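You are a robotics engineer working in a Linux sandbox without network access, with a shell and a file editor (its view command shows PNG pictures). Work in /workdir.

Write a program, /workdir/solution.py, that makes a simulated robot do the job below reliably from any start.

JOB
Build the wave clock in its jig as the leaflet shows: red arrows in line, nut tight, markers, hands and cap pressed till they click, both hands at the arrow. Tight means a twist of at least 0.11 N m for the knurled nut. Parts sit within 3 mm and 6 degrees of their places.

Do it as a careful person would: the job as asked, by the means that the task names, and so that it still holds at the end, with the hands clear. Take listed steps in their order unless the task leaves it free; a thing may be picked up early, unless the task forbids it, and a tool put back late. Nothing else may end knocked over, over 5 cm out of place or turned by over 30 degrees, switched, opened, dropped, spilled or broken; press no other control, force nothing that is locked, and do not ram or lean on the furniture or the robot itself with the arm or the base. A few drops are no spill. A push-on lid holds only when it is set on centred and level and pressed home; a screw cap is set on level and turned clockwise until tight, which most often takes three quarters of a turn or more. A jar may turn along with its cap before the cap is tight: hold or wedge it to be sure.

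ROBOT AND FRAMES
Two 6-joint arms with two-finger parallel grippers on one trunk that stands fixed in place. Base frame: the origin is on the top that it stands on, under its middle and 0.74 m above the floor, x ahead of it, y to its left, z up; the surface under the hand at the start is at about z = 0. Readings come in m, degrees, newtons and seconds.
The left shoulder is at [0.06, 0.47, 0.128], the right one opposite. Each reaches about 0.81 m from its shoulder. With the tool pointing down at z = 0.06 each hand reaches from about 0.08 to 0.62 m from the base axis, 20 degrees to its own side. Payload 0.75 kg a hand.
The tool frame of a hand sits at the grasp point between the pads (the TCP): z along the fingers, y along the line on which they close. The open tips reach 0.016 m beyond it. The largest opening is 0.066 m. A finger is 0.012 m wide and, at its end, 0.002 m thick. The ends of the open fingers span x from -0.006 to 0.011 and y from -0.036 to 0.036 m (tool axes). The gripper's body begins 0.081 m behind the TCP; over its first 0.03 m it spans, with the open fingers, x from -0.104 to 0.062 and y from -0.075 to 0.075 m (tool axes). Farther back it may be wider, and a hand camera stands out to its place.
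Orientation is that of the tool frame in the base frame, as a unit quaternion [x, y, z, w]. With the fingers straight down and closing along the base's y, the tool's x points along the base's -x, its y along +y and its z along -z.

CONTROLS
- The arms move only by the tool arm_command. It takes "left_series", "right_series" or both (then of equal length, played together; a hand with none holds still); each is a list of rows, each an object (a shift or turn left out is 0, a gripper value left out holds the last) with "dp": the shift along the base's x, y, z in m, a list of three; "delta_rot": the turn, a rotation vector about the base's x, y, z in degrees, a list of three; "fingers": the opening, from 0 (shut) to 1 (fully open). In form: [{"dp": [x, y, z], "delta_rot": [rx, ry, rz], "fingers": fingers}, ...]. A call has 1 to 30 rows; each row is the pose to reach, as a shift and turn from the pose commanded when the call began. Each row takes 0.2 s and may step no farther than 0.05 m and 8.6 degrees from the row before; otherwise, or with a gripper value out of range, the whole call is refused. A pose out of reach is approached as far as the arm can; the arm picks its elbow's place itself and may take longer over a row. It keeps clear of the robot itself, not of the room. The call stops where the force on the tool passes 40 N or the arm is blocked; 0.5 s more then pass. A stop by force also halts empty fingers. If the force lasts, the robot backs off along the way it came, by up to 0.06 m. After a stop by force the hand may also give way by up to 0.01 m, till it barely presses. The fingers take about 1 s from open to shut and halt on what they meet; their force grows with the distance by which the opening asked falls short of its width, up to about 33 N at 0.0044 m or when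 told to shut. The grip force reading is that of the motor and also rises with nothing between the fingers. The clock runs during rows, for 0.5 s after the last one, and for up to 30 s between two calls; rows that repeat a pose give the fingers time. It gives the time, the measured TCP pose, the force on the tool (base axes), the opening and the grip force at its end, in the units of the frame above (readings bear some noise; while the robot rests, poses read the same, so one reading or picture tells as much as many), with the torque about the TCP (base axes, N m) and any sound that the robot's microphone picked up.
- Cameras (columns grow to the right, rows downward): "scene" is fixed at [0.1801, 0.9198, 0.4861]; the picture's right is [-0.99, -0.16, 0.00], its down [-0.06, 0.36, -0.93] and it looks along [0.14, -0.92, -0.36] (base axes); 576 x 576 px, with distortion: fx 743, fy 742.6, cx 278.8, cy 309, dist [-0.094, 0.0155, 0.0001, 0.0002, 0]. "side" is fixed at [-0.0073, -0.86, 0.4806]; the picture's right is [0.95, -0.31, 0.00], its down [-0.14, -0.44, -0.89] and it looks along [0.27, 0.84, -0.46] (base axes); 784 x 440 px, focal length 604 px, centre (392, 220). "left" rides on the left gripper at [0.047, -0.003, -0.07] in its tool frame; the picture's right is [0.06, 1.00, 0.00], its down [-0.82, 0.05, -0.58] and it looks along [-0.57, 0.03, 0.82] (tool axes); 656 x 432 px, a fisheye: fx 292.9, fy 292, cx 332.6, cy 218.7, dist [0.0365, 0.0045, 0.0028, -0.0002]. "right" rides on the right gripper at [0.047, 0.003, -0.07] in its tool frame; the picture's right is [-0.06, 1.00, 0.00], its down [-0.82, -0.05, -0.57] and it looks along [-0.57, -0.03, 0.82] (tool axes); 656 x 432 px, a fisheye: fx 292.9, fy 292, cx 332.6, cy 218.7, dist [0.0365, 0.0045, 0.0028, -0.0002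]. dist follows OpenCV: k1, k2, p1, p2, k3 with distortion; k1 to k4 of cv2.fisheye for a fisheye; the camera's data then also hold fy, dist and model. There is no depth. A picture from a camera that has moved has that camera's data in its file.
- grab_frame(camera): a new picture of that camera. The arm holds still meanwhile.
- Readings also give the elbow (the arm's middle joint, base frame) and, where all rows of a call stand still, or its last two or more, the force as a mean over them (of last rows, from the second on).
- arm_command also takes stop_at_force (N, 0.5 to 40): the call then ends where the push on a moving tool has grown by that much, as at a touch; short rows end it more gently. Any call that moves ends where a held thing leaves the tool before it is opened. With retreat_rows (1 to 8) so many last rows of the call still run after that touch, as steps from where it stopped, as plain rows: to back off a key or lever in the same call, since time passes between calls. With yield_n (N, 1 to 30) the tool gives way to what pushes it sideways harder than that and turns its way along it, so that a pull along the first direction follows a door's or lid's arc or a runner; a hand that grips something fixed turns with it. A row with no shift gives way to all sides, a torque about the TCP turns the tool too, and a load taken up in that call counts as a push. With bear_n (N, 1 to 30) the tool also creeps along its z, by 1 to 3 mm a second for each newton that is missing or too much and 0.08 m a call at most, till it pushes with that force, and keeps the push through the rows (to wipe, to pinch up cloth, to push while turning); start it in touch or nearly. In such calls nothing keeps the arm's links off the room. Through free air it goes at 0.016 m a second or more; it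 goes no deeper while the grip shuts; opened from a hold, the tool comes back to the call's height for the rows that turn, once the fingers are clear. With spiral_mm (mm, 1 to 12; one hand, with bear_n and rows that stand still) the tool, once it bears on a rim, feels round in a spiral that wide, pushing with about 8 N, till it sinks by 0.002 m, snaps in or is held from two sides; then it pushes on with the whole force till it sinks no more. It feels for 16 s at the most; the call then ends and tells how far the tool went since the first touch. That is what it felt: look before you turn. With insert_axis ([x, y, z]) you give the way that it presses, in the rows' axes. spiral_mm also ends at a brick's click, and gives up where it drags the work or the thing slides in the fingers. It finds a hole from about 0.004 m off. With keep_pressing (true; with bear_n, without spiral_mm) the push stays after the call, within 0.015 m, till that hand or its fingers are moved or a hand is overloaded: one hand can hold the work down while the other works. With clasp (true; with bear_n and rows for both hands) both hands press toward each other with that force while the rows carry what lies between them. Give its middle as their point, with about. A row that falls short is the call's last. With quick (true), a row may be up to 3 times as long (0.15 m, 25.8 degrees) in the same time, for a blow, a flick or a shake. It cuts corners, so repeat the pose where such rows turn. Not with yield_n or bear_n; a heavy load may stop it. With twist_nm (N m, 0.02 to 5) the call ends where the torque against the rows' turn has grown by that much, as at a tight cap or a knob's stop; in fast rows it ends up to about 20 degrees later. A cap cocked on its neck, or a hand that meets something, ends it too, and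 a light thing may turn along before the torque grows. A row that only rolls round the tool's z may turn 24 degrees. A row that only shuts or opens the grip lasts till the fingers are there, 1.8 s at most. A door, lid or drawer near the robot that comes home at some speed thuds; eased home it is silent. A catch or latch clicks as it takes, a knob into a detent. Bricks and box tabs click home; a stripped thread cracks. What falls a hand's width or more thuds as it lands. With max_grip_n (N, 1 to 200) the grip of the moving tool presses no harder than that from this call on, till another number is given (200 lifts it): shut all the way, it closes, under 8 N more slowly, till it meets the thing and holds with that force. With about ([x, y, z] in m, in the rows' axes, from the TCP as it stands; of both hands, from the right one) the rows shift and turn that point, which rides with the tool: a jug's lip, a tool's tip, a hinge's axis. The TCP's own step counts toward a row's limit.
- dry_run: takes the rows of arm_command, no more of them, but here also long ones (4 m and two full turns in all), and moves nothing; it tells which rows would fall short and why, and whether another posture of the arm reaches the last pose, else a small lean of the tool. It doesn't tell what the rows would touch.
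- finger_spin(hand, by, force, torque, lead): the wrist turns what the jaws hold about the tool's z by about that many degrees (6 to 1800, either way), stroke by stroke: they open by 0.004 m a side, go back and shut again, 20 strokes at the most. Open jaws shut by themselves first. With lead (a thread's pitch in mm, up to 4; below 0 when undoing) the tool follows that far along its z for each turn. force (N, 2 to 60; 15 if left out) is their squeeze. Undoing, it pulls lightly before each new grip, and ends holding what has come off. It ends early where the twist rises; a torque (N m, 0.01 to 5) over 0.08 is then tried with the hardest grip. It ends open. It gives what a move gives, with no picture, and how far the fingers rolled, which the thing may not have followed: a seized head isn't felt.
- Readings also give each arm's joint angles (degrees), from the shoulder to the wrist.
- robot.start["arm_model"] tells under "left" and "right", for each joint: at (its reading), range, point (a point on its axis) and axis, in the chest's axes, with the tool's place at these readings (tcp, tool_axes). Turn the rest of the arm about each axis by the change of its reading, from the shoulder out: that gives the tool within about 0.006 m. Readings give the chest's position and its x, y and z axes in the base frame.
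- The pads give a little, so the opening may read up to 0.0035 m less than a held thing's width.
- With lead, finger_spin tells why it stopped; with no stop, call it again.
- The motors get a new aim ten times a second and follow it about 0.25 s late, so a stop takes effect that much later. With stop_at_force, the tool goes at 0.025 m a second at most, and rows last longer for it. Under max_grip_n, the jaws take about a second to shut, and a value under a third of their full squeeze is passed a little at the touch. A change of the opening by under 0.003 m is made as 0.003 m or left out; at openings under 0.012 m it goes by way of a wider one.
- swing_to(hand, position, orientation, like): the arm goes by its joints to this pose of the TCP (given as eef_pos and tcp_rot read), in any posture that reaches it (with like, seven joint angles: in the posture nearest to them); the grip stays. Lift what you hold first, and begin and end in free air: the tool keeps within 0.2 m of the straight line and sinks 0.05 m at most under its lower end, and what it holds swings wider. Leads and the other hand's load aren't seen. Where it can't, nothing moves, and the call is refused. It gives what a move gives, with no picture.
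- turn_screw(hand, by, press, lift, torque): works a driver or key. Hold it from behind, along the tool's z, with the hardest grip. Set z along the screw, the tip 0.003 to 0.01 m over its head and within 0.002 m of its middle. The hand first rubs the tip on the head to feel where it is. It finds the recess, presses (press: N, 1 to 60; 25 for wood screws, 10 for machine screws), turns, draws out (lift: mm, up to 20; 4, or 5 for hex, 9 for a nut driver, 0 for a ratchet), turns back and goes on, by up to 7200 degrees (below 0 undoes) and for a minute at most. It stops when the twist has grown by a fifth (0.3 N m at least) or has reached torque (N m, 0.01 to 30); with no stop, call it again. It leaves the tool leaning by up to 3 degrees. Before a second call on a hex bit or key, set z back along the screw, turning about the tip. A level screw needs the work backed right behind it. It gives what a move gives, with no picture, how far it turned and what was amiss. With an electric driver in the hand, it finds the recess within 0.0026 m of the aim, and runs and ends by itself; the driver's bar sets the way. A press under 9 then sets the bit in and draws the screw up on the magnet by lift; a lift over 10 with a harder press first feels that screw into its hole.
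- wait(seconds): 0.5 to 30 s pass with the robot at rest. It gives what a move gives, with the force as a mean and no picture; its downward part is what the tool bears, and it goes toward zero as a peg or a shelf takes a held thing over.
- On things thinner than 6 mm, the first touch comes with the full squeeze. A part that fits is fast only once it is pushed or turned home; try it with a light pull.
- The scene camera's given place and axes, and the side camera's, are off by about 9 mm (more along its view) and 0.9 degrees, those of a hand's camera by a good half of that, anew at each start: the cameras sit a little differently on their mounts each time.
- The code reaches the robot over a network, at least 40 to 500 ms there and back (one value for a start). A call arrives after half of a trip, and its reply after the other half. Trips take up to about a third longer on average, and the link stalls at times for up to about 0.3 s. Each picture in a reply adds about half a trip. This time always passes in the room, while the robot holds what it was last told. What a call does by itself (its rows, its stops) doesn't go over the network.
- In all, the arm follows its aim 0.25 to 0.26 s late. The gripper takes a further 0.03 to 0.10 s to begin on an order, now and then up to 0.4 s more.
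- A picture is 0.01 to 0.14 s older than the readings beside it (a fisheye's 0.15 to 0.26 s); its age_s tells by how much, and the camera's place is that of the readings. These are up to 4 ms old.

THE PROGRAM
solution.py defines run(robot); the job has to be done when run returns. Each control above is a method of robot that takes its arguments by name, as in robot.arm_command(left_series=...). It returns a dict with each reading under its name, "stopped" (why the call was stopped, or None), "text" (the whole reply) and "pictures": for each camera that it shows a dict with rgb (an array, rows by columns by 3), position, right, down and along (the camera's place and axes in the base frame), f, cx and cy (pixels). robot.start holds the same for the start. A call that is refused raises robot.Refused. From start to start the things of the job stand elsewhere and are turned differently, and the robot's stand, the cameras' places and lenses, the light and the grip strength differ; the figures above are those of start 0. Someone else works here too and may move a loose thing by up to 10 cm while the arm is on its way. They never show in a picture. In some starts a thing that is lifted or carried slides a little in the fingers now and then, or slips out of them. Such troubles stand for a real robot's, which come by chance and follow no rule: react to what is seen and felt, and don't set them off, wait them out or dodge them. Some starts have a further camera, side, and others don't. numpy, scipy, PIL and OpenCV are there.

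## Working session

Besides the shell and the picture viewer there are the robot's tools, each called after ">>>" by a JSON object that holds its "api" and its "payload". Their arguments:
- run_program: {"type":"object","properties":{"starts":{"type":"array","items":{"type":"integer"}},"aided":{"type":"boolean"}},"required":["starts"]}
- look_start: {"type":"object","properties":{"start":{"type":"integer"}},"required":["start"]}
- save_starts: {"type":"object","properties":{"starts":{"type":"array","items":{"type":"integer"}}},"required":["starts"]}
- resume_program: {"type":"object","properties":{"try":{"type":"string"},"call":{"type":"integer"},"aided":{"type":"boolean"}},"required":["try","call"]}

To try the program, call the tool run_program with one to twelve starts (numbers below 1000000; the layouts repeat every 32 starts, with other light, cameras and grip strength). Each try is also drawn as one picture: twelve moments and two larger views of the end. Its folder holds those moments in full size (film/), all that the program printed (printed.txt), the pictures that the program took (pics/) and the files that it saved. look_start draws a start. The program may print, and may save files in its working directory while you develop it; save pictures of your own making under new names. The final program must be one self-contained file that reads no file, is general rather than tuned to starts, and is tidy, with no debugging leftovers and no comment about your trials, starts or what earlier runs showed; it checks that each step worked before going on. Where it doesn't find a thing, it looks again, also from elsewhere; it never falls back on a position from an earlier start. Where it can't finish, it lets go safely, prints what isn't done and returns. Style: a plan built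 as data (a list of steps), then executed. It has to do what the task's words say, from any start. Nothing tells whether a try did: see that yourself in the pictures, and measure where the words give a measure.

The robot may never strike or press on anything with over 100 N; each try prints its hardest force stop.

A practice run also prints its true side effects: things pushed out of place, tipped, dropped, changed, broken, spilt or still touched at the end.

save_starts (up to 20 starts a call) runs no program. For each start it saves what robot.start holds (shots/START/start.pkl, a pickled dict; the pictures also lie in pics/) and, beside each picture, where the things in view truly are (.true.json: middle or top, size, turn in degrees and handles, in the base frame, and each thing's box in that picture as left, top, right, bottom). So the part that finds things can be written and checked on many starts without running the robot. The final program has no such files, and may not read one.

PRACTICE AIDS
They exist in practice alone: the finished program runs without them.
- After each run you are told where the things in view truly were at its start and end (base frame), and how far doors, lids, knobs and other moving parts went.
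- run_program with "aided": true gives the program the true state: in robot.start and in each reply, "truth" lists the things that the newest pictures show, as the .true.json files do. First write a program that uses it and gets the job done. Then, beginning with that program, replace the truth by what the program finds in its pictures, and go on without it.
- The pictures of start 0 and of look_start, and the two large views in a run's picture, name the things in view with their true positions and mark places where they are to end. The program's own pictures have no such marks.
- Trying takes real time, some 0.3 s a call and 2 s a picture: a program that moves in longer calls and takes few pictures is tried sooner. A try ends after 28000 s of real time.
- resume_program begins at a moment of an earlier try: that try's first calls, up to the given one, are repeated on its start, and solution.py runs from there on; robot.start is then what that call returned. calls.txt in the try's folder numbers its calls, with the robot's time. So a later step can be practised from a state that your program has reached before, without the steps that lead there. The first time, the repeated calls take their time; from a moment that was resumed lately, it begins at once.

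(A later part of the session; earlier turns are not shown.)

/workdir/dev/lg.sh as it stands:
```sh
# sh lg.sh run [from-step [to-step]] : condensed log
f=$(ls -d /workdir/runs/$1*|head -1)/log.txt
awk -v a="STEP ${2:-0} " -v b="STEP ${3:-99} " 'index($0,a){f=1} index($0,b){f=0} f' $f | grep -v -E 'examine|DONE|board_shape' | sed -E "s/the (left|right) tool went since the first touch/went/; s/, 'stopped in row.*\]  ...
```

```bash
cd /workdir/dev; W=190 sh lg.sh 053_start274 16 | head -120
```

```text
#486 STEP 16 clicked in at 9
#491 plan_move large [261.3 -217.0 5.7] yaw-0.0 tilt0.1 dial NONE
#491 plan_move large [261.3 -217.0 5.7] yaw-0.0 tilt0.1 right lean 5/5 depth 6.0 to table [115.0 75.0 6.3] yaw90.0 tilt0.0 q [ 53. 5. 128. -3. 41. -7.] [86. 42. 65. -3. 67. -3.]
#493 fit take large d [-0.0 0.1 0.0] [-0. 0. 0.] sup 0.90/78 -> [261.3 -216.9 5.7] yaw-0.0 tilt0.1
#499 take w 0.0166
#501 fit measure_load large d [-0.2 -0.2 0.6] [ 0. -0.2 -0. ] sup 1.00/54 -> [-0.2 -0.2 0.6]
#503 let_go [115.8 74.1 6.4] yaw90.0 tilt0.3 miss [0.8 -0.8 0.1]
#525 plan_move large [132.0 8.0 6.0] yaw0.0 tilt0.0 left lean 0/0 depth 3.5 to dial [300.1 200.7 55.0] yaw-46.0 tilt0.0 q [80. 30. 86. 3. 64. 5.] [ 47. 8. 110. 3. 62. 1.]
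#528 fit take large d [-0.3 3.1 -0.0] [-0. -0. -0.] sup 0.85/66 -> [131.7 11.2 6.0] yaw-0.0 tilt0.0
#532 take w 0.0163
#534 fit measure_load large d [0.8 0.0 -2.4] [-0. 0.4 0. ] sup 1.00/46 -> [0.8 0.0 -2.4]
#534 fit refit dial_shape d [0.1 -0.2 0.5] [-0. 0. -0.2] sup 0.75/57 -> [298.6 104.2 55.5] yaw-1.2 tilt0.0
#541 peck [0.1 0.4 3.3] [-0.2 0.1 0.1] F [-2.4 1.6 4.1] w 0.0163
#542 push12 [0.3 0.3 3.2] [-0.3 0. 0.1] F [-1.8 2.6 18. ] w 0.0163
#543 push20 [0.3 0.5 2.0] [-0.2 -0. 0. ] F [-0.8 0.5 20.7] w 0.0163
#544 push26 [0.1 0.5 0.4] [ 0. -0.1 -0.2] F [ 1.9 -3. 20.6] w 0.0163
#545 push31 [-0.3 1.0 -3.4] [ 0.2 0.2 -0.5] F [ 1.8 -3.2 26.1] w 0.0163
#546 push3 [-0.3 0.8 -3.1] [ 0.2 0.2 -0.4] F [-0.5 0.2 4.9] w 0.0163
#547 fit measure_load large d [0.7 0.0 6.0] [-0. 0.9 0. ] sup 1.00/47 -> [0.7 0.0 6.0]
#547 let_go [300.8 200.7 57.9] yaw-46.6 tilt1.2 miss [0.4 0.1 2.9]
#557 push12 at [301.3 199.5 70.6] F [-1.1 0.6 21. ]
#558 push20 at [301.3 199.5 70.5] F [-0.5 -0.4 32.4]
#559 push26 at [301.4 199.5 70.5] F [ 0. -0.6 33.3]
#560 NOTE left the force on the tool passed its limit at 43 N (the readings are from after the stop) ['stopped in row 6 (left hand): the force on the tool passed its limit at 43 N (the readi
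#560 push31 at [300.1 198.1 70.7] F [-0.8 1.1 -0.9]
#561 push0 at [300.9 198.4 70.7] F [-4.8 4.2 8.7]
#562 press height 5.8
#562 PRINT Setback: the large has not clicked home.
#562 RECOVER
#568 plan_move large [302.8 198.4 55.0] yaw-0.0 tilt0.0 left lean 0/0 depth 3.5 to dial [300.6 200.4 55.0] yaw-46.2 tilt0.0 q [ 47. 9. 109. 3. 62. 2.] [ 47. 9. 110. 3. 62. 1.]
#570 fit take large d [0.2 0.1 0.0] [0. 0. 0.] sup 0.83/65 -> [303.0 198.5 55.0] yaw-0.0 tilt0.0
#575 take w 0.0163
#577 fit measure_load large d [-0.8 0.1 1.7] [-0. -0.3 -0. ] sup 0.96/47 -> [-0.8 0.1 1.7]
#577 fit refit dial_shape d [-0.0 0.0 0.5] [-0. -0. -0.1] sup 0.75/57 -> [298.6 104.3 55.5] yaw-1.3 tilt0.0
#584 peck [-1.0 2.4 1.7] [ 0.3 -0. 0.2] F [-1.2 0.8 -0.4] w 0.0163
#585 push12 [-0.9 2.6 1.5] [-0.1 -0.4 0.2] F [ 1.4 -1.5 15.3] w 0.0163
#586 push20 [-1.0 2.5 1.0] [-0.2 -0.3 0. ] F [ 1.1 -0.5 24.9] w 0.0163
#587 push26 [-1.0 2.5 1.1] [-0.2 -0.4 -0. ] F [-1.8 1.3 28.8] w 0.0163
#588 push31 [-0.9 2.7 0.9] [-0.2 -0.3 0. ] F [ 0.1 -1.2 37. ] w 0.0163
#589 push3 [-1.0 2.4 1.2] [-0.2 -0.3 0. ] F [-1.5 1.5 1.2] w 0.0163
#590 fit measure_load large d [-0.2 -0.0 1.1] [ 0. -0.2 -0. ] sup 0.98/49 -> [-0.2 -0.0 1.1]
#590 let_go [299.6 203.0 57.2] yaw-46.2 tilt0.5 miss [-1.2 2.6 2.3]
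#598 push12 at [301.6 199.6 70.7] F [-2.4 1.5 22.5]
#599 push20 at [301.7 199.6 70.7] F [-3.6 2.8 29.6]
#600 push26 at [301.7 199.6 70.6] F [-1.3 -0.4 39.1]
#601 push31 at [301.7 199.7 70.6] F [-2.3 1.7 35.6]
#602 push0 at [301.7 199.5 70.8] F [-3.3 3.1 6.4]
#603 press height 5.6
#603 PRINT Setback: the large has not clicked home.
#603 RECOVER
#609 plan_move large [300.6 201.3 55.1] yaw-0.0 tilt0.1 left lean 0/0 depth 3.5 to dial [300.7 200.5 55.0] yaw-46.3 tilt0.0 q [ 47. 8. 110. 3. 62. 2.] [ 47. 9. 110. 3. 62. 1.]
#611 fit take large d [0.1 -0.0 0.0] [ 0. 0. -0.] sup 0.73/56 -> [300.7 201.3 55.1] yaw-0.0 tilt0.1
#620 take w 0.0163
#622 fit measure_load large d [-0.7 0.0 1.8] [-0. -0.3 0. ] sup 1.00/48 -> [-0.7 0.0 1.8]
#622 fit refit dial_shape d [-0.1 -0.5 0.5] [-0. 0. 0.] sup 0.71/55 -> [298.5 103.8 55.5] yaw-1.2 tilt0.0
#627 peck [-0.4 0.6 1.8] [0.1 0.1 0.2] F [-2.3 1.6 0.3] w 0.0163
#628 push12 [-0.4 0.7 1.7] [ 0. -0. 0.1] F [-1. 2.2 14.1] w 0.0163
#629 push20 [-0.5 0.7 1.1] [ 0.1 -0.1 0.1] F [-0.1 0.6 21.2] w 0.0163
#630 push26 [-0.3 0.8 0.1] [-0.1 -0.1 0.1] F [ 3.1 -3.6 24.3] w 0.0163
#631 push3 [-1.2 1.4 0.4] [0. 0. 0.1] F [0.2 0.7 0.2] w 0.0163
#632 fit measure_load large d [-0.1 0.0 2.0] [ 0. -0.1 -0. ] sup 1.00/48 -> [-0.1 0.0 2.0]
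#632 let_go [299.3 201.4 57.4] yaw-46.2 tilt0.1 miss [-1.3 1.5 2.4]
#641 push12 at [301.0 199.4 70.6] F [-3.3 4. 17.5]
#642 push20 at [301.0 199.4 70.6] F [-2.2 1. 28.8]
#643 push26 at [301.0 199.4 70.5] F [-0.1 -1. 32.9]
#644 NOTE left the force on the tool passed its limit at 42 N (the readings are from after the stop) ['stopped in row 6 (left hand): the force on the tool passed its limit at 42 N (the readi
#644 push31 at [300.4 198.7 70.6] F [-1. 1.1 0.1]
#645 push0 at [300.5 198.6 70.6] F [-3. 1.9 7.2]
#646 press height 5.6
#646 PRINT Setback: the large has not clicked home.
#646 RECOVER
#652 plan_move large [300.9 200.4 55.1] yaw-0.0 tilt0.1 left lean 0/0 depth 3.5 to dial [300.6 200.0 55.0] yaw-46.2 tilt0.0 q [ 47. 9. 110. 3. 62. 2.] [ 47. 9. 110. 3. 62. 1.]
#654 fit take large d [0.0 -0.0 0.0] [ 0. 0. -0.] sup 0.76/58 -> [300.9 200.4 55.1] yaw-0.0 tilt0.1
#660 take w 0.0163
#662 fit measure_load large d [-0.9 0.1 1.7] [-0. -0.4 0. ] sup 1.00/49 -> [-0.9 0.1 1.7]
#662 fit refit dial_shape d [0.1 0.3 0.4] [-0. -0. 0.] sup 0.81/62 -> [298.6 104.1 55.4] yaw-1.2 tilt0.0
#667 peck [-0.6 0.1 1.6] [0.3 0. 0. ] F [ 0.3 -0.3 0.8] w 0.0163
#668 push12 [-0.5 0.1 1.5] [ 0.1 -0.2 0. ] F [ 1.3 0.7 13.5] w 0.0163
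#669 push20 [-0.2 0.1 1.1] [-0.2 -0.2 0. ] F [ 0.9 -0.6 25.3] w 0.0163
#670 push26 [-0.2 0.0 1.0] [-0.1 -0.3 0. ] F [ 2.3 -1.2 25.6] w 0.0163
#671 push31 [-0.2 0.2 1.0] [-0.2 -0.2 0. ] F [ 3.3 -2.6 35.9] w 0.0163
#672 push3 [-0.3 -0.0 1.2] [-0.2 -0.2 0.1] F [0. 0.3 0.8] w 0.0163
#673 fit measure_load large d [-0.2 0.0 1.2] [ 0. -0.2 -0. ] sup 1.00/49 -> [-0.2 0.0 1.2]
#673 let_go [300.3 200.4 57.3] yaw-46.2 tilt0.5 miss [-0.5 0.2 2.4]
#684 push12 at [301.5 199.0 70.5] F [-3.8 4.5 18.9]
#685 push20 at [301.6 199.0 70.5] F [ 0.5 -1.7 30.6]
#686 push26 at [301.5 199.0 70.4] F [-3.1 2.3 31.9]
#687 NOTE left the force on the tool passed its limit at 45 N (the readings are from after the stop) ['stopped in row 5 (left hand): the force on the tool passed its limit at 45 N (the readi
#687 push31 at [300.5 197.8 70.8] F [-1.4 0.9 -0.4]
#688 push0 at [301.3 198.1 70.7] F [-4.7 4.1 7.5]
#689 press height 5.8
#689 PRINT Setback: the large has not clicked home.
#689 RECOVER
#695 plan_move large [301.3 199.0 55.1] yaw-0.0 tilt0.0 left lean 0/0 depth 3.5 to dial [300.7 200.3 55.0] yaw-46.2 tilt0.0 q [ 47. 9. 110. 3. 62. 2.] [ 47. 9. 110. 3. 62. 1.]
#697 fit take large d [0.1 -0.1 0.0] [ 0. 0. -0.] sup 0.88/67 -> [301.5 198.9 55.1] yaw-0.0 tilt0.0
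#701 take w 0.0163
#703 fit measure_load large d [-1.0 0.1 1.4] [-0. -0.3 0. ] sup 0.92/44 -> [-1.0 0.1 1.4]
#703 fit refit dial_shape d [-0.1 -0.1 0.4] [-0. -0. 0.1] sup 0.73/56 -> [298.6 103.9 55.4] yaw-1.1 tilt0.0
#710 peck [-0.6 0.5 1.4] [ 0.1 -0. -0. ] F [-1.9 1.8 0.1] w 0.0163
#711 push12 [-0.5 0.6 1.2] [ 0. -0.1 -0.1] F [ 0.2 -1.6 15.2] w 0.0163
#712 push20 [-0.6 0.8 1.1] [-0.1 -0.3 -0.1] F [ 3.2 -3.5 19.6] w 0.0163
#713 push26 [-0.4 0.9 -0.0] [-0.1 -0.2 0.2] F [ 3.1 -0.9 22.8] w 0.0163
#714 push3 [-0.8 1.1 0.1] [-0.1 -0.1 -0.1] F [-2.8 3.6 0.9] w 0.0163
#715 fit measure_load large d [-0.2 0.0 2.2] [ 0. -0.1 0. ] sup 1.00/48 -> [-0.2 0.0 2.2]
#715 let_go [299.5 201.4 57.3] yaw-46.2 tilt0.2 miss [-0.9 1.3 2.3]
#722 push12 at [300.6 199.6 70.7] F [-1.4 0.9 23.4]
#723 push20 at [300.7 199.8 70.7] F [-5.2 4.8 27.4]
#724 push26 at [300.7 199.8 70.6] F [-2.4 2.2 37.7]
#725 NOTE left the force on the tool passed its limit at 41 N (the readings are from after the stop) ['stopped in row 6 (left hand): the force on the tool passed its limit at 41 N (the readi
#725 push31 at [299.4 198.2 70.7] F [-0.1 -0.3 -0.1]
#726 push0 at [300.0 198.4 70.7] F [-4.1 3.2 7.9]
#727 press height 5.7
#727 PRINT Setback: the large has not clicked home.
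#727 RECOVER
#733 plan_move large [300.0 200.6 55.1] yaw-0.0 tilt0.0 left lean 0/0 depth 3.5 to dial [300.4 200.2 55.0] yaw-46.1 tilt0.0 q [ 47. 8. 110. 3. 62. 2.] [ 47. 9. 110. 3. 62. 1.]
#735 fit take large d [0.2 0.2 0.0] [ 0. 0. -0.] sup 0.87/67 -> [300.2 200.8 55.1] yaw-0.0 tilt0.0
#741 take w 0.0163
#743 fit measure_load large d [-0.8 0.1 1.9] [-0. -0.2 0. ] sup 0.98/49 -> [-0.8 0.1 1.9]
#743 fit refit dial_shape d [-0.2 0.1 0.6] [-0. -0. 0.] sup 0.74/56 -> [298.3 104.0 55.6] yaw-1.1 tilt0.0
#750 peck [0.5 0.5 1.9] [ 0.1 -0. 0.1] F [ 3.3 -4.5 4.5] w 0.0163
```

```bash
cd /workdir; cat src/k_job.py
```

```text
# ---------------------------------------------------------------- the job

MOVEMENT_TOP, SHOULDER_TOP, PIN_TOP = (POCKET_FLOOR + z for z in (0.016, 0.032, 0.0545))
FACE = POST_TOP + DIAL_THICKNESS
DIAL = Kind('dial', 'steel', DIAL_THICKNESS, DIAL_THICKNESS, [drum(2000 * DIAL_RADIUS, -6, 0)[k::4] for k in range(4)])
DIAL_LEAN, POCKET_PLAY = 6.5, 1.4
# The dial's rim is gripped at one of so many places, a notch apart.
NOTCHES, NOTCH = 72, 5.0
PRESSES = (12, 20, 26, 31)
NUT_SEAT, NUT_TWIST = FACE + BRASS.height, 0.22
SEATS, CAP_DOME = {HOUR: 0.0637, MINUTE: 0.0722, CAP: 0.0801}, 0.003
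# A push-fit part that has sunk to less than this above its seat has found its way in.
ENTRIES = {LARGE: 0.0043, SMALL: 0.0043, HOUR: 0.0065, MINUTE: 0.0063, CAP: 0.004}
# Where it is set down, one try after the other: millimetres from its seat towards the arm's shoulder, and across that.
PECKS = ((0.7, 0), (0.2, 0), (1.3, 0), (0.7, 0), (1.2, 0.4), (1.2, -0.4))
MARKER_ORDER = (12, 3, 6, 9, 1, 2, 4, 5, 7, 8, 10, 11)
ASKEW, ATTEMPTS = 6, 6


def drawn_back(tool):
    return tool.shifted(-0.048 * unit(tool.R[:, 2] * [1, 1, 0]))


class Job(Handler):
    """The leaflet's steps. Each raises Setback unless it has seen or felt that it worked."""
    clock_base = 'jig'

    def fitted(self, kind):
        return next(part for part in self.parts if part.kind is kind and part.fitted)

    def on_shaft(self, z):
        """The pose on the shaft at a height, facing the arrows."""
        base, jig = self.places[self.clock_base], self.places['jig']
        return level([*(base if self.clock_base == 'dial' else self.fitted(MOVEMENT).pose).p[:2], z], jig.yaw + wrap(base.yaw - jig.yaw) / 2)

    def fetch_for_shaft(self, kind, z):
        return self.fetch(kind, self.clock_base, self.places[self.clock_base].inverse() @ self.on_shaft(z))

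    def record(self, part, pose):
        part.pose, part.fitted = pose, True
        self.parts.append(part)

    def take_in_bench(self):
        self.survey(KIT, self.scenes())

    def fit_movement(self):
        """Dips one corner into the pocket, slides it against the walls and lays the movement flat."""
        arm = self.fetch(MOVEMENT, 'jig', level(Z * (POCKET_FLOOR + 0.0015)))
        self.deliver(arm, 0.025)
        part, held, seat = arm.load.part, arm.load.held, self.places['jig'] @ level(Z * POCKET_FLOOR)
        corner = np.array([-0.028, -0.028 * SENSE[arm.side], 0])
        inward = seat.R @ unit(-corner)

        def tool(tipped, inset):
            return seat.turned(np.cross(inward, Z) * 5.5 * tipped, seat(corner)).shifted(inward * inset + Z * 0.0005) @ held.inverse()

        for _ in range(3):
            arm.settle(tool(1, 0.004).shifted(Z * 0.011), 0.0008, 0.003)
            arm.go(tool(1, 0.004), step=0.003, free=False)
            arm.follow([arm.yielding(tool(1, 0.004 - 0.0065 * k), -k * (inward + Z), held(corner)) for k in (0.25, 0.5, 0.75, 1, 1)], free=False)
            arm.follow([arm.yielding(tool(1 - k, -0.002), -0.6 * inward - (1 + 3 * k) * Z, held.p) for k in (0.2, 0.4, 0.6, 0.8, 1, 1)], free=False)
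            if (arm.pose @ held).p[2] < POCKET_FLOOR + 0.004:
                break
            arm.go(arm.pose.shifted(Z * 0.012), step=0.006, free=False)
            self.deliver(arm, 0.025)
            held, seat = arm.load.held, self.places['jig'] @ level(Z * POCKET_FLOOR)
        else:
            raise Setback('the movement does not go into the pocket')
        arm.go(arm.pose, free=False)
        self.let_go(arm, 0.04)
        part.pose = seat
        self.parts.append(part)
        views = list(map(self.view, self.close_views(seat(Z * 0.02), 0.18, arm)))
        fits = [fit_part(SHAFT, seat.shifted(Z * lift), (2, 2, 3, 3, 3, 0.01), views) for lift in (0, 0.005)]
        part.pose = max(fits, key=lambda fit: fit.count).pose
        if max(fit.support for fit in fits) < 0.5 or abs(part.pose.p[2] - POCKET_FLOOR) > 0.002 or part.pose.tilt > 2.5:
            raise Setback('the movement does not lie flat in the pocket')
        part.pose, part.fitted = fit_part(SHAFT, level([*part.pose.p[:2], POCKET_FLOOR], seat.yaw), (1, 1, 0.5, 0.01, 0.01, 0.01), views, 0.002).pose, True

    def thread(self, kind, z):
        """Lowers a part over the shaft to the height z and lets go of it there."""
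        arm = self.fetch_for_shaft(kind, z)
        part, tool = arm.load.part, self.deliver(arm, PIN_TOP + 0.014 - z)
        arm.settle(tool.shifted(Z * (PIN_TOP + 0.005 - z)), 0.0006, 0.0015)
        arm.go(tool.shifted(Z * 0.004), step=0.005, free=False)
        arm.lower(tool, 0.004)
        self.check_grip(arm)
        if arm.pose.p[2] - tool.p[2] > 0.004:
            raise Setback(f'the {kind.name} does not go over the shaft')
        self.let_go(arm, 0.015)
        self.record(part, self.on_shaft(z))

    def tamp(self, kind, seat):
        """Presses a washer down round the shaft, which also tells how high it sits."""
        washer = self.fitted(kind)
        washer.pose = self.on_shaft(seat)
        if self.press(washer.pose(Z * kind.height), 0.013, [8], 0.014, [self.fitted(MOVEMENT)]) > 0.004:
            raise Setback(f'the {kind.name} does not sit on its seat')

    def clear_jig(self):
        """Takes away the loose parts that the dial would cover."""
        jig = self.places['jig'].p
        self.take_stock(list(self.looks(self.right, jig, 0.24, 4 if any(map(self.missing, KIT)) else 2, VIEWS, 20)), jig, DIAL_RADIUS + 0.04)
        for _ in range(10):
            for arm in self.arms.values():
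                if arm.load:
                    self.set_down(arm)
            covered = [part for part in self.loose() if norm((part.middle - jig)[:2]) < DIAL_RADIUS + 0.025]
            if not covered:
                return
            if self.inspect(covered[0]):
                self.restage(covered[0])
        raise Setback('the jig could not be cleared')

    def dial_seat(self):
        """Where the dial is laid: a little clockwise of the arrow, since the nut will turn the movement that way by its play in the pocket."""
        return self.on_shaft(FACE).turned(-Z * POCKET_PLAY)

    def dial_over_seat(self, held, height):
        """The left tool's pose that holds the dial at a height over its seat, its far side leaning down."""
        seat = self.dial_seat()
        tool = seat @ held.inverse()
        return tool.turned(np.cross(Z, unit(tool.R[:, 2])) * DIAL_LEAN, seat.p).shifted(Z * height)

    def dial_carry(self, tool, held):
        """The tool poses that carry the dial from its stand to above its seat."""
        start, end = tool.shifted(Z * 0.08) @ held, self.dial_over_seat(held, 0.06) @ held
        return [start.towards(end, part) @ held.inverse() for part in (0, 0.25, 0.5, 0.75, 1)]

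    def room_along(self, poses, low):
        """How much room the open left hand has on its way through these poses. Nearness to a joint's end or to the arm's own foot counts too."""
        arm, hand = self.left, hand_points(FULL_OPENING)
        if not all(map(arm.reaches, poses)):
            return -1.0
        q = np.array([arm.joints(pose) for pose in poses])
        if np.abs(np.diff(q, axis=0)).max() > 55:
            return -1.0
        room = min((q[:, 2].min() - 30) / 1000, (np.abs(q[:, 4]).min() - 10) / 700, (JOINT_RANGE[:, 1] - q).min() / 400, (q - JOINT_RANGE[:, 0]).min() / 400)
        for pose, joints in zip(poses, q):
            if room > 0:
                tool, points, _ = forward('left', joints)
                from_foot = norm((np.vstack([points[3], tool(hand)]) - SHOULDER['left'])[:, :2])
                room = min(room, from_foot[0] - 0.153, from_foot.min() - 0.133, self.headroom(arm, pose) - 0.008,
                           gap(low, pose(hand)), gap(low, *limb_balls(self.cal, 'left', joints)))
        return room

    def rim_grips(self):
        """For each way of pinching the dial's rim, and notch by notch round it: the left tool's pose, the dial's pose in it, and the room here and at the jig."""
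        dial, low = self.places['dial'], self.solids(['dial'])[1:]
        for skew, roll in itertools.product((0, 15, -15, 30, -30, 45, -45), (90, -90)):
            first = Pose(dial.p + 0.092 * X + Z * 0.0205, attitude(180 + skew, 80, roll))
            tools = [first.turned(Z * NOTCH * k, dial.p) for k in range(NOTCHES)]
            helds = [tool.inverse() @ dial.shifted(Z * 0.0235).turned(unit(np.cross(Z, tool.R[:, 2])) * 10, tool.p) for tool in tools]
            ends = [self.dial_over_seat(held, 0.011) for held in helds]
            here = [self.room_along([tool, drawn_back(tool)], [solid for solid in low if solid is not self.stand]) for tool in tools]
            there = [self.room_along([end, drawn_back(end)], low) for end in ends]
            yield tools, helds, np.minimum(here, 0.016) - abs(skew) / 15000, np.minimum(there, 0.016) - abs(skew) / 15000

    def best_carry(self, grips, notches):
        """The room, the tool's pose and the dial's pose in it for the best way to the jig once the dial has been turned by so many notches."""
        low, rim, best = self.solids(['dial'])[1:], np.vstack(DIAL.solids), (0.0, None, None)
        options = [(min(here[k], there[(k - notches) % NOTCHES]), tools[k], helds[(k - notches) % NOTCHES]) for tools, helds, here, there in grips for k in range(NOTCHES)]
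        for room, tool, held in sorted(options, key=lambda option: -option[0]):
            if room <= best[0]:
                break
            poses = self.dial_carry(tool, held)
            room = min(room, self.room_along(poses, low), *(gap(self.tall_solids(), (pose @ held)(rim)) for pose in poses))
            if room > best[0]:
                best = room, tool, held
        return best

    def plan_dial_move(self):
        """The left tool's pose at the dial's rim, the dial's pose in it, and by how much to turn the dial where it lies; 0 if it can go to the jig as it is."""
        grips, best, wanted = list(self.rim_grips()), (-1.0, None), 0
        for notches in sorted(range(-NOTCHES // 2, NOTCHES // 2), key=abs):
            toll = 0.003 * bool(notches) + 0.0002 * abs(notches)
            if 0.012 - toll > best[0]:
                room, tool, held = self.best_carry(grips, notches)
                if tool and min(room, 0.012) - toll > best[0]:
                    best, wanted = (min(room, 0.012) - toll, (tool, held, 0)), notches
        if wanted:
            best = (0.0, None)
            for (tools, helds, here, _), k, count in itertools.product(grips, range(NOTCHES), range(1, abs(wanted) + 1)):
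                room = here.take(k + np.sign(wanted) * np.arange(count + 1), mode='wrap').min()
                if room > 0 and min(room, 0.012) * count ** 0.5 > best[0]:
                    best = min(room, 0.012) * count ** 0.5, (tools[k], helds[k], np.sign(wanted) * count * NOTCH)
        if not best[1]:
            raise Setback('the left hand finds no way to take the dial to the jig')
        return best[1]

    def pinch_dial(self, tool, held):
        """Slides the open left hand over the dial's rim and shuts it, which lifts that side."""
        arm, dial = self.left, self.places['dial']
        self.travel(arm, drawn_back(tool).shifted(Z * 0.03), opening=FULL_OPENING, rest=STILL)
        seen = fit_shape(dial_shape, dial, (2, 2, 0.3, 0.1, 0.1, 1.5), [self.view(arm.look())])
        if seen.support < 0.25 or norm(seen.pose.p - dial.p) > 0.006:
            raise Setback('the dial is no longer where it was seen')
        arm.settle(drawn_back(tool), 0.001, 0.0015)
        arm.go(tool, step=0.01, free=False)
        arm.fingers(0, 8, max_grip_n=200)
        if not 0.003 < arm.width < 0.009:
            self.release_dial(dial)
            raise Setback('the dial was not gripped')
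        arm.load, arm.doubt = Load(Part(DIAL, self.places.pop('dial')), held, 'jig', Pose(), origin=tool), 1.0

    def take_dial(self):
        """Takes the dial to above the jig. Where the wrist cannot turn it far enough on the way, it is first turned on its stand."""
        arm = self.left
        for _ in range(6):
            if self.refit('dial', self.close_views(self.places['dial'].p, 0.2, arm)) < SEEN:
                self.find_again('dial')
            dial, (tool, held, angle) = self.places['dial'], self.plan_dial_move()
            self.pinch_dial(tool, held)
            if not angle:
                return arm.go(*self.dial_carry(tool, held), step=0.02)
            arc = [tool.turned(Z * angle * part, dial.p) for part in (0, 0.5, 1)]
            try:
                arm.go(*(pose.shifted(Z * 0.02) for pose in arc), step=0.01)
                arm.settle(arc[-1].shifted(Z * 0.02), 0.0015, 0.003)
                arm.go(arc[-1], step=0.005, free=False)
            finally:
                self.release_dial(level(dial.p, (arm.pose @ held).yaw))
        raise Setback('the dial could not be turned on its stand')

    def release_dial(self, pose):
        """Lowers the dial's near rim on the opening finger, so that it comes to lie at the pose, and draws the hand back."""
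        arm = self.left
        for opening in (0.012, 0.024, 0.038, 0.052, FULL_OPENING):
            arm.fingers(opening, 2)
        arm.load, self.places['dial'] = None, pose
        arm.go(drawn_back(arm.pose), step=0.01, free=False)

    def sight_dial(self, starts, pictures, reach):
        """The dial's pose, level or not, as the pictures show it near the first of these poses that fits."""
        shape, views = partial(dial_shape, centre=False), list(map(self.view, pictures))
        for start in starts:
            fit = fit_shape(shape, fit_shape(shape, start, (6, 6, 6, 3, 3, 4), views, reach).pose, (2, 2, 2, 1, 1, 3), views, 0.004)
            if fit.support > 0.5:
                return fit.pose
        raise Setback('the dial is not where it should be')

    def lay_dial(self):
        """The left hand holds the dial by its rim; the right camera guides it over the shaft and on to the posts."""
        left, right, load = self.left, self.right, self.left.load
        left.settle(self.dial_over_seat(load.held, 0.06), 0.003, 0.003)
        self.check_grip(left)
        in_the_way = [pillar(centre - Z * 0.08, 0.12, 0.16) for centre in (*limb_balls(self.cal, 'left', left.q)[0], left.pose(-Z * 0.06))]
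        viewpoints = self.viewpoints(right, self.on_shaft(PIN_TOP).p, 0.21, [(pitch, roll, 0) for pitch in (0, 12, -12, 24) for roll in (0, 60, -60)])
        viewpoint = next((pose for pose in viewpoints if gap(in_the_way, pose(hand_points(FULL_OPENING))) > 0.01 and pose.p[2] > 0.16), None)
        if viewpoint is None:
            raise Setback('the right camera cannot watch the dial')
        right.go(right.pose.shifted(Z * max(0, viewpoint.p[2] - right.pose.p[2])), viewpoint, rest=STILL)
        for height, within in ((0.06, 0.01), (0.042, 0.001), (0.0165, 0.0005)):
            for _ in range(6):
                left.go(self.dial_over_seat(load.held, height), step=0.007, rest=STILL, free=height > 0.02)
                swivels = [(left.pose @ load.held).turned(Z * angle, left.pose(PINCH)) for angle in sorted(range(-28, 29, 4), key=abs)]
< truncated lines 259-273 >
...p[:2], FACE], seen.yaw)
        return abs(seen.p[2] - FACE) < 0.002 and seen.tilt < 1.5 and abs(wrap(seen.yaw - seat.yaw)) < 3

    def fit_dial(self):
        if not self.left.load and 'dial' not in self.places:
            raise Setback('the dial has been dropped')
        if not self.dial_is_home():
            if not self.left.load:
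                self.take_dial()
            self.lay_dial()
            if not self.dial_is_home():
                raise Setback('the dial does not lie right on its posts')
        self.clock_base = 'dial'
        self.fitted(MOVEMENT).pose = self.on_shaft(POCKET_FLOOR)

    def see(self, kind, seat, arm=None):
        """How a part that should have this pose on the dial shows in close views."""
        pictures = self.close_views(seat.p, 0.17 if kind in POINTED else 0.15, arm)
        self.refit('dial', pictures)
        starts = [seat.shifted(Z * lift).turned(Z * yaw) for lift in (-0.003, 0, 0.003, 0.007) for yaw in (range(-49, 50, 7) if kind in POINTED else (0,))]
        return best_fit(kind, starts, (1.5, 1.5, 3, 1, 1, 4 if kind in POINTED else 0.01), list(map(self.view, pictures)))

    def nut_holds(self, arm):
        """Turns the gripped nut on by small steps; tells whether it took the full twist twice running."""
        twists = []
        while len(twists) < 3 or (len(twists) < 12 and max(twists[-2:]) > 0.08):
            arm.send([arm.command.turned(arm.command.R[:, 2] * roll, arm.command(PINCH)) for roll in (1.5, 3, 3, 3, 3)])
            twists.append(arm.twist)
            if len(twists) > 1 and min(twists[-2:]) > NUT_TWIST:
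                return True
        return False

    def tighten_nut(self):
        """Runs the nut down stroke by stroke, bearing on it so that the clock stays still, until it takes the twist."""
        nut, arm = self.fitted(NUT), self.left
        self.refit('dial', self.close_views(nut.pose.p, 0.15, arm))
        nut.pose = self.on_shaft(nut.pose.p[2])
        yaw, opening = bearing(nut.pose.p - SHOULDER['left']), opening_for(NUT)

        def tool(roll, push=0):
            R = attitude(yaw, 0, roll)
            return arm.yielding(Pose([*nut.pose.p[:2], max(nut.pose.p[2] + 0.0015, NUT_SEAT + 0.0022)] - R @ PINCH, R), -Z * push, PINCH)

        for _ in range(24):
            if norm(arm.pose(PINCH) - nut.pose.p) > 0.02:
                self.travel(arm, tool(-120).shifted(Z * 0.03), opening=opening)
                arm.settle(tool(-120).shifted(Z * 0.012), 0.001, 0.002)
            else:
                arm.go(arm.pose.shifted(Z * 0.005), tool(-120).shifted(Z * 0.005), step=0.005)
            arm.go(tool(-120), step=0.004)
            arm.settle(tool(-120), 0.001, 0.001, 4)
            arm.fingers(0, 4, max_grip_n=200)
            arm.follow([tool(-120, 6)], free=False)
            arm.follow([tool(roll, 6) for roll in np.linspace(-112, 88, 26)] + [tool(88, 4)], free=False, twist_nm=0.07)
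            tight, width = (arm.cut_short or arm.twist > 0.1) and self.nut_holds(arm), arm.width
            arm.follow([arm.pose], opening, free=False)
            if abs(width - NUT.width) > 0.004:
                raise Setback('the fingers have lost the nut')
            nut.pose.p[2] = max(NUT_SEAT, nut.pose.p[2] - 0.00045)
            if tight:
                break
        else:
            raise Setback('the nut does not get tight')
        arm.go(arm.pose.shifted(Z * 0.035), step=0.01, free=False)
        if min(nut.pose.p[2], self.see(NUT, nut.pose, arm).pose.p[2]) > NUT_SEAT + 0.002:
            raise Setback('the nut has stuck before it was down on its washer')
        nut.pose = self.on_shaft(NUT_SEAT)
        self.check_arrows()

    def check_arrows(self):
        if abs(wrap(self.places['dial'].yaw - self.places['jig'].yaw)) > ASKEW:
            raise Setback('the red arrows are not in line')

    def miss(self, arm):
        """How far the load is from its goal."""
        return (arm.pose @ arm.load.held).p - (self.places[arm.load.base] @ arm.load.goal).p

    def rub(self, arm, tool, inward, number):
        """Rubs a clock hand to and fro, row by row, over the step on which it hangs. The thinner spindle in its bore keeps it from straying."""
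        across = np.cross(Z, inward)
        fast, slow = (3 * inward, 0.8 * across) if number % 3 == 2 else (3 * across, 2.2 * inward)
        forces = [fast * np.sin(3 * np.pi * part) + slow * part * (-1) ** number - 3.5 * Z for part in np.linspace(-1, 1, 25)]
        arm.follow([arm.yielding(tool, force, arm.load.held.p) for force in [-2 * Z, *forces, -3.5 * Z]], free=False)

    def feel_for_seat(self, arm, clear):
        """Sets the load down lightly, from the height clear above its goal, until it sinks in; in the end it also feels round."""
        kind, clicks = arm.load.part.kind, sum(self.clicks)
        entry, inward = ENTRIES[kind], unit((SHOULDER[arm.side] - self.aim(arm).p) * [1, 1, 0])
        for number, (inset, offset) in enumerate(PECKS):
            tool = self.aim(arm).shifted((inset * inward + offset * np.cross(Z, inward)) * MM)
            low = tool.shifted(Z * (entry - 0.0015))
            if number:
                arm.go(Pose([*arm.pose.p[:2], tool.p[2] + clear], tool.R), step=0.003, free=False)
            arm.settle(tool.shifted(Z * clear), 0.0004, 0.0012)
            arm.follow((arm.way(arm.pose, low, 0.002) or []) + [arm.yielding(low, -Z * force, arm.load.held.p) for force in (1, 2)], free=False)
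            for count in range(6 if kind in HANDS else 0):
                if entry < self.miss(arm)[2] < entry + 0.0045:
                    self.rub(arm, tool.shifted(Z * entry), inward, count)
            if kind not in HANDS and number > 3 and self.miss(arm)[2] > entry:
                arm.send([arm.command] * 5, bear_n=10, spiral_mm=3 if kind.peg else 2, insert_axis=[0, 0, -1])
            self.check_grip(arm)
            if sum(self.clicks) > clicks or self.miss(arm)[2] < entry:
                return
        raise Setback(f'the {kind.name} does not find its way in')

    def push_in(self, arm, clear):
        """Finds the load's way in and pushes it home, or as far as the grip will bear."""
        load, tool, clicks = arm.load, self.aim(arm), sum(self.clicks)
        self.feel_for_seat(arm, clear)
        if sum(self.clicks) == clicks and norm(self.miss(arm)[:2]) < 0.004:
            self.bear(arm, Pose([*arm.pose.p[:2], tool.p[2]], tool.R), load.held.p, PRESSES, tool.p[2] + 0.0002)
            arm.push(Pose(arm.pose.p, tool.R), (8, 5, 3, 3), load.held.p)
        if sum(self.clicks) == clicks:
            self.measure_load(arm, arm.look())
            if self.miss(arm)[2] > ENTRIES[load.part.kind] + 0.0007 or norm(self.miss(arm)[:2]) > 0.0045:
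                raise Setback(f'the {load.part.kind.name} has not gone in')
        self.let_go(arm)
        self.record(load.part, self.places[load.base] @ load.goal)

    def push_fits(self):
        return [part for part in self.parts if part.fitted and part.kind in PUSH_FITS]

    def press_home(self):
        """Presses on the push-fit parts with the fingertips, the latest first, until there has been a click for each.

        A part that neither clicks nor is felt at its proper height counts as loose again.
        """
        parts = self.push_fits()
        for part in parts[::-1]:
            if sum(self.clicks) < len(parts) and (part.kind.peg or part is parts[-1]):
                if not part.kind.peg:
                    self.sight_on_shaft(part.kind, ENTRIES[part.kind])
                height = self.press(part.pose(Z * (part.kind.height + CAP_DOME * (part.kind is CAP))), 0.006 * (part.kind in HANDS), PRESSES)
                if sum(self.clicks) < len(parts) and abs(height) > 0.0015:
                    part.pose, part.fitted = part.pose.shifted(Z * max(height, 0)), False
                    raise Setback(f'the {part.kind.name} has not clicked home')
        if sum(self.clicks) < len(parts):
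            print('All parts are felt to be home, though one was not heard to click.')
        self.clicks[:] = [len(parts)]

    def vacant(self, kind, seat):
        return not any(part.fitted and part.kind is kind and norm(part.pose.p - seat.p) < 0.01 for part in self.parts)

    def fit_markers(self, hours):
        """Sees to it that there is a marker clicked in at each of these hours."""
        for hour in hours:
            kind, seat = SMALL if hour % 3 else LARGE, level(dial_hole(hour))
            if self.vacant(kind, self.places['dial'] @ seat):
                arm = self.fetch(kind, 'dial', seat)
                self.deliver(arm, 0.02)
                self.push_in(arm, kind.peg + 0.003)
        self.press_home()

    def sight_on_shaft(self, kind, highest):
        """Sees that a hand or the cap sits on the shaft, at most so far above its seat, and points right. Else, if it has not clicked, it counts as loose."""
        part, seat = self.fitted(kind), self.on_shaft(SEATS[kind])
        seen = self.see(kind, seat)
        miss, askew = seen.pose.p - seat.p, abs(wrap(seen.pose.yaw - seat.yaw)) * (kind in HANDS)
        loose = sum(self.clicks) < len(self.push_fits())
        if seen.support < 0.3 or norm(miss[:2]) > 0.003 or miss[2] > highest or askew > ASKEW - 2 * loose:
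            if loose:
                part.pose, part.fitted = seen.pose, False
            raise Setback(f'the {kind.name} is not seen on its spindle, pointing right')

    def fit_on_shaft(self, kind):
        """Presses a hand or the cap on to its spindle."""
        seat = SEATS[kind]
        self.fit_markers(MARKER_ORDER)
        if self.vacant(kind, self.on_shaft(seat)):
            arm = self.fetch_for_shaft(kind, seat)
            self.deliver(arm, PIN_TOP + 0.014 - seat)
            self.push_in(arm, PIN_TOP + 0.004 - seat)
        self.press_home()
        self.sight_on_shaft(kind, 0.0025)

    def check_clock(self):
        """Looks the finished clock over."""
        pictures = list(self.looks(self.left, self.on_shaft(FACE).p, 0.22, 3, CLOSE_VIEWS, 20))
        if self.refit('dial', pictures) < SEEN:
            raise Setback('the dial is not seen in its place')
        self.check_arrows()
        for part in (part for part in self.parts if part.kind in (MINUTE, CAP)):
            fit = fit_part(part.kind, part.pose, (1, 1, 1.5, 0.5, 0.5, 2), list(map(self.view, pictures)))
            if fit.support < 0.3 or norm(fit.pose.p - part.pose.p) > 0.003 or (part.kind is MINUTE and abs(wrap(fit.pose.yaw - self.places['dial'].yaw)) > ASKEW):
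                raise Setback(f'the {part.kind.name} is not seen in its place')

    def back_off(self, arm):
        """Draws a hand away from what it may be touching; its load it keeps."""
        if arm.load and arm.width < arm.load.part.kind.width - 0.005:
            arm.load = None
        if gap(self.solids(), arm.pose(hand_points(arm.width))) < 0.02:
            if not arm.load:
                arm.fingers(min(FULL_OPENING, arm.width + 0.011))
            arm.go(drawn_back(arm.pose) if arm.pose.tilt < 115 and not arm.load else arm.pose.shifted(Z * 0.03), step=0.008, free=False)

    def recover(self):
        """After a setback, brings both hands clear, gives up a grip that keeps failing and looks for whatever has got lost."""
        for arm in self.arms.values():
            with suppress(Setback):
                self.back_off(arm)
            if arm.load and arm.load.part.kind is not DIAL:
                arm.load.setbacks += 1
                if arm.load.setbacks > 1:
                    self.put_back(arm)
        lost = list(filter(self.missing, KIT))
        if lost and self.parts and not any(arm.load for arm in self.arms.values()):
            self.survey(lost)

    def put_back(self, arm):
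        """Gets rid of the load: a push-fit part is laid aside, any other goes back to where it was taken from."""
        part, origin = arm.load.part, arm.load.origin
        if part.kind is DIAL:
            arm.go(*self.dial_carry(origin, arm.load.held)[::-1], origin, step=0.015, free=False)
            self.release_dial(part.pose)
        elif part.kind in PUSH_FITS:
            self.measure_load(arm, arm.look())
            self.lay_aside(arm)
        else:
            self.travel(arm, origin.shifted(Z * 0.02))
            arm.settle(origin.shifted(Z * 0.008), 0.0007, 0.0015)
            arm.lower(origin, 0.002)
            self.let_go(arm)
            self.parts.append(part)

    def stand_down(self):
        """Lets go of everything and takes both arms away from the work."""
        for arm in sorted(self.arms.values(), key=lambda arm: bool(arm.load)):
            with suppress(Setback):
                self.back_off(arm)
                if arm.load:
                    self.put_back(arm)
                self.travel(arm, REST[arm.side], alone=False, opening=FULL_OPENING)

    def attempt(self, action):
        """Carries out one step, trying again after a setback; tells whether it worked."""
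        for number in range(ATTEMPTS):
            try:
                if number:
                    self.recover()
                action()
                return True
            except Setback as setback:
                print(f'Setback: {setback}.')
        return False

    def plan(self):
        """The steps, in the leaflet's order, each as a name and an action."""
        steps = [('cameras placed against the fingers', self.learn_fingers),
                 ('left arm calibrated', self.calibrate_left),
                 ('right arm calibrated', self.calibrate_right),
                 ('parts found', self.take_in_bench),
                 ('movement in the pocket', self.fit_movement),
                 ('rubber washer on the shaft', partial(self.thread, RUBBER, MOVEMENT_TOP + 0.006)),
                 ('rubber washer down', partial(self.tamp, RUBBER, MOVEMENT_TOP)),
                 ('room for the dial', self.clear_jig),
                 ('dial on the posts, arrows in line', self.fit_dial),
                 ('brass washer on the shaft', partial(self.thread, BRASS, FACE + 0.006)),
                 ('brass washer down', partial(self.tamp, BRASS, FACE)),
                 ('nut on the shaft', partial(self.thread, NUT, SHOULDER_TOP)),
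                 ('nut tight', self.tighten_nut)]
        steps += [(f'marker clicked in at {hour}', partial(self.fit_markers, MARKER_ORDER[:k + 1])) for k, hour in enumerate(MARKER_ORDER)]
        steps += [(f'{kind.name} clicked on', partial(self.fit_on_shaft, kind)) for kind in (HOUR, MINUTE, CAP)]
        return steps + [('clock looked over', self.check_clock)]


def run(robot):
    job = Job(robot)
    steps = job.plan()
    try:
        while steps and job.attempt(steps[0][1]):
            steps.pop(0)
    finally:
        job.stand_down()
    print('Not done: ' + '; '.join(name for name, _ in steps) + '.' if steps else 'The clock is built.')
```

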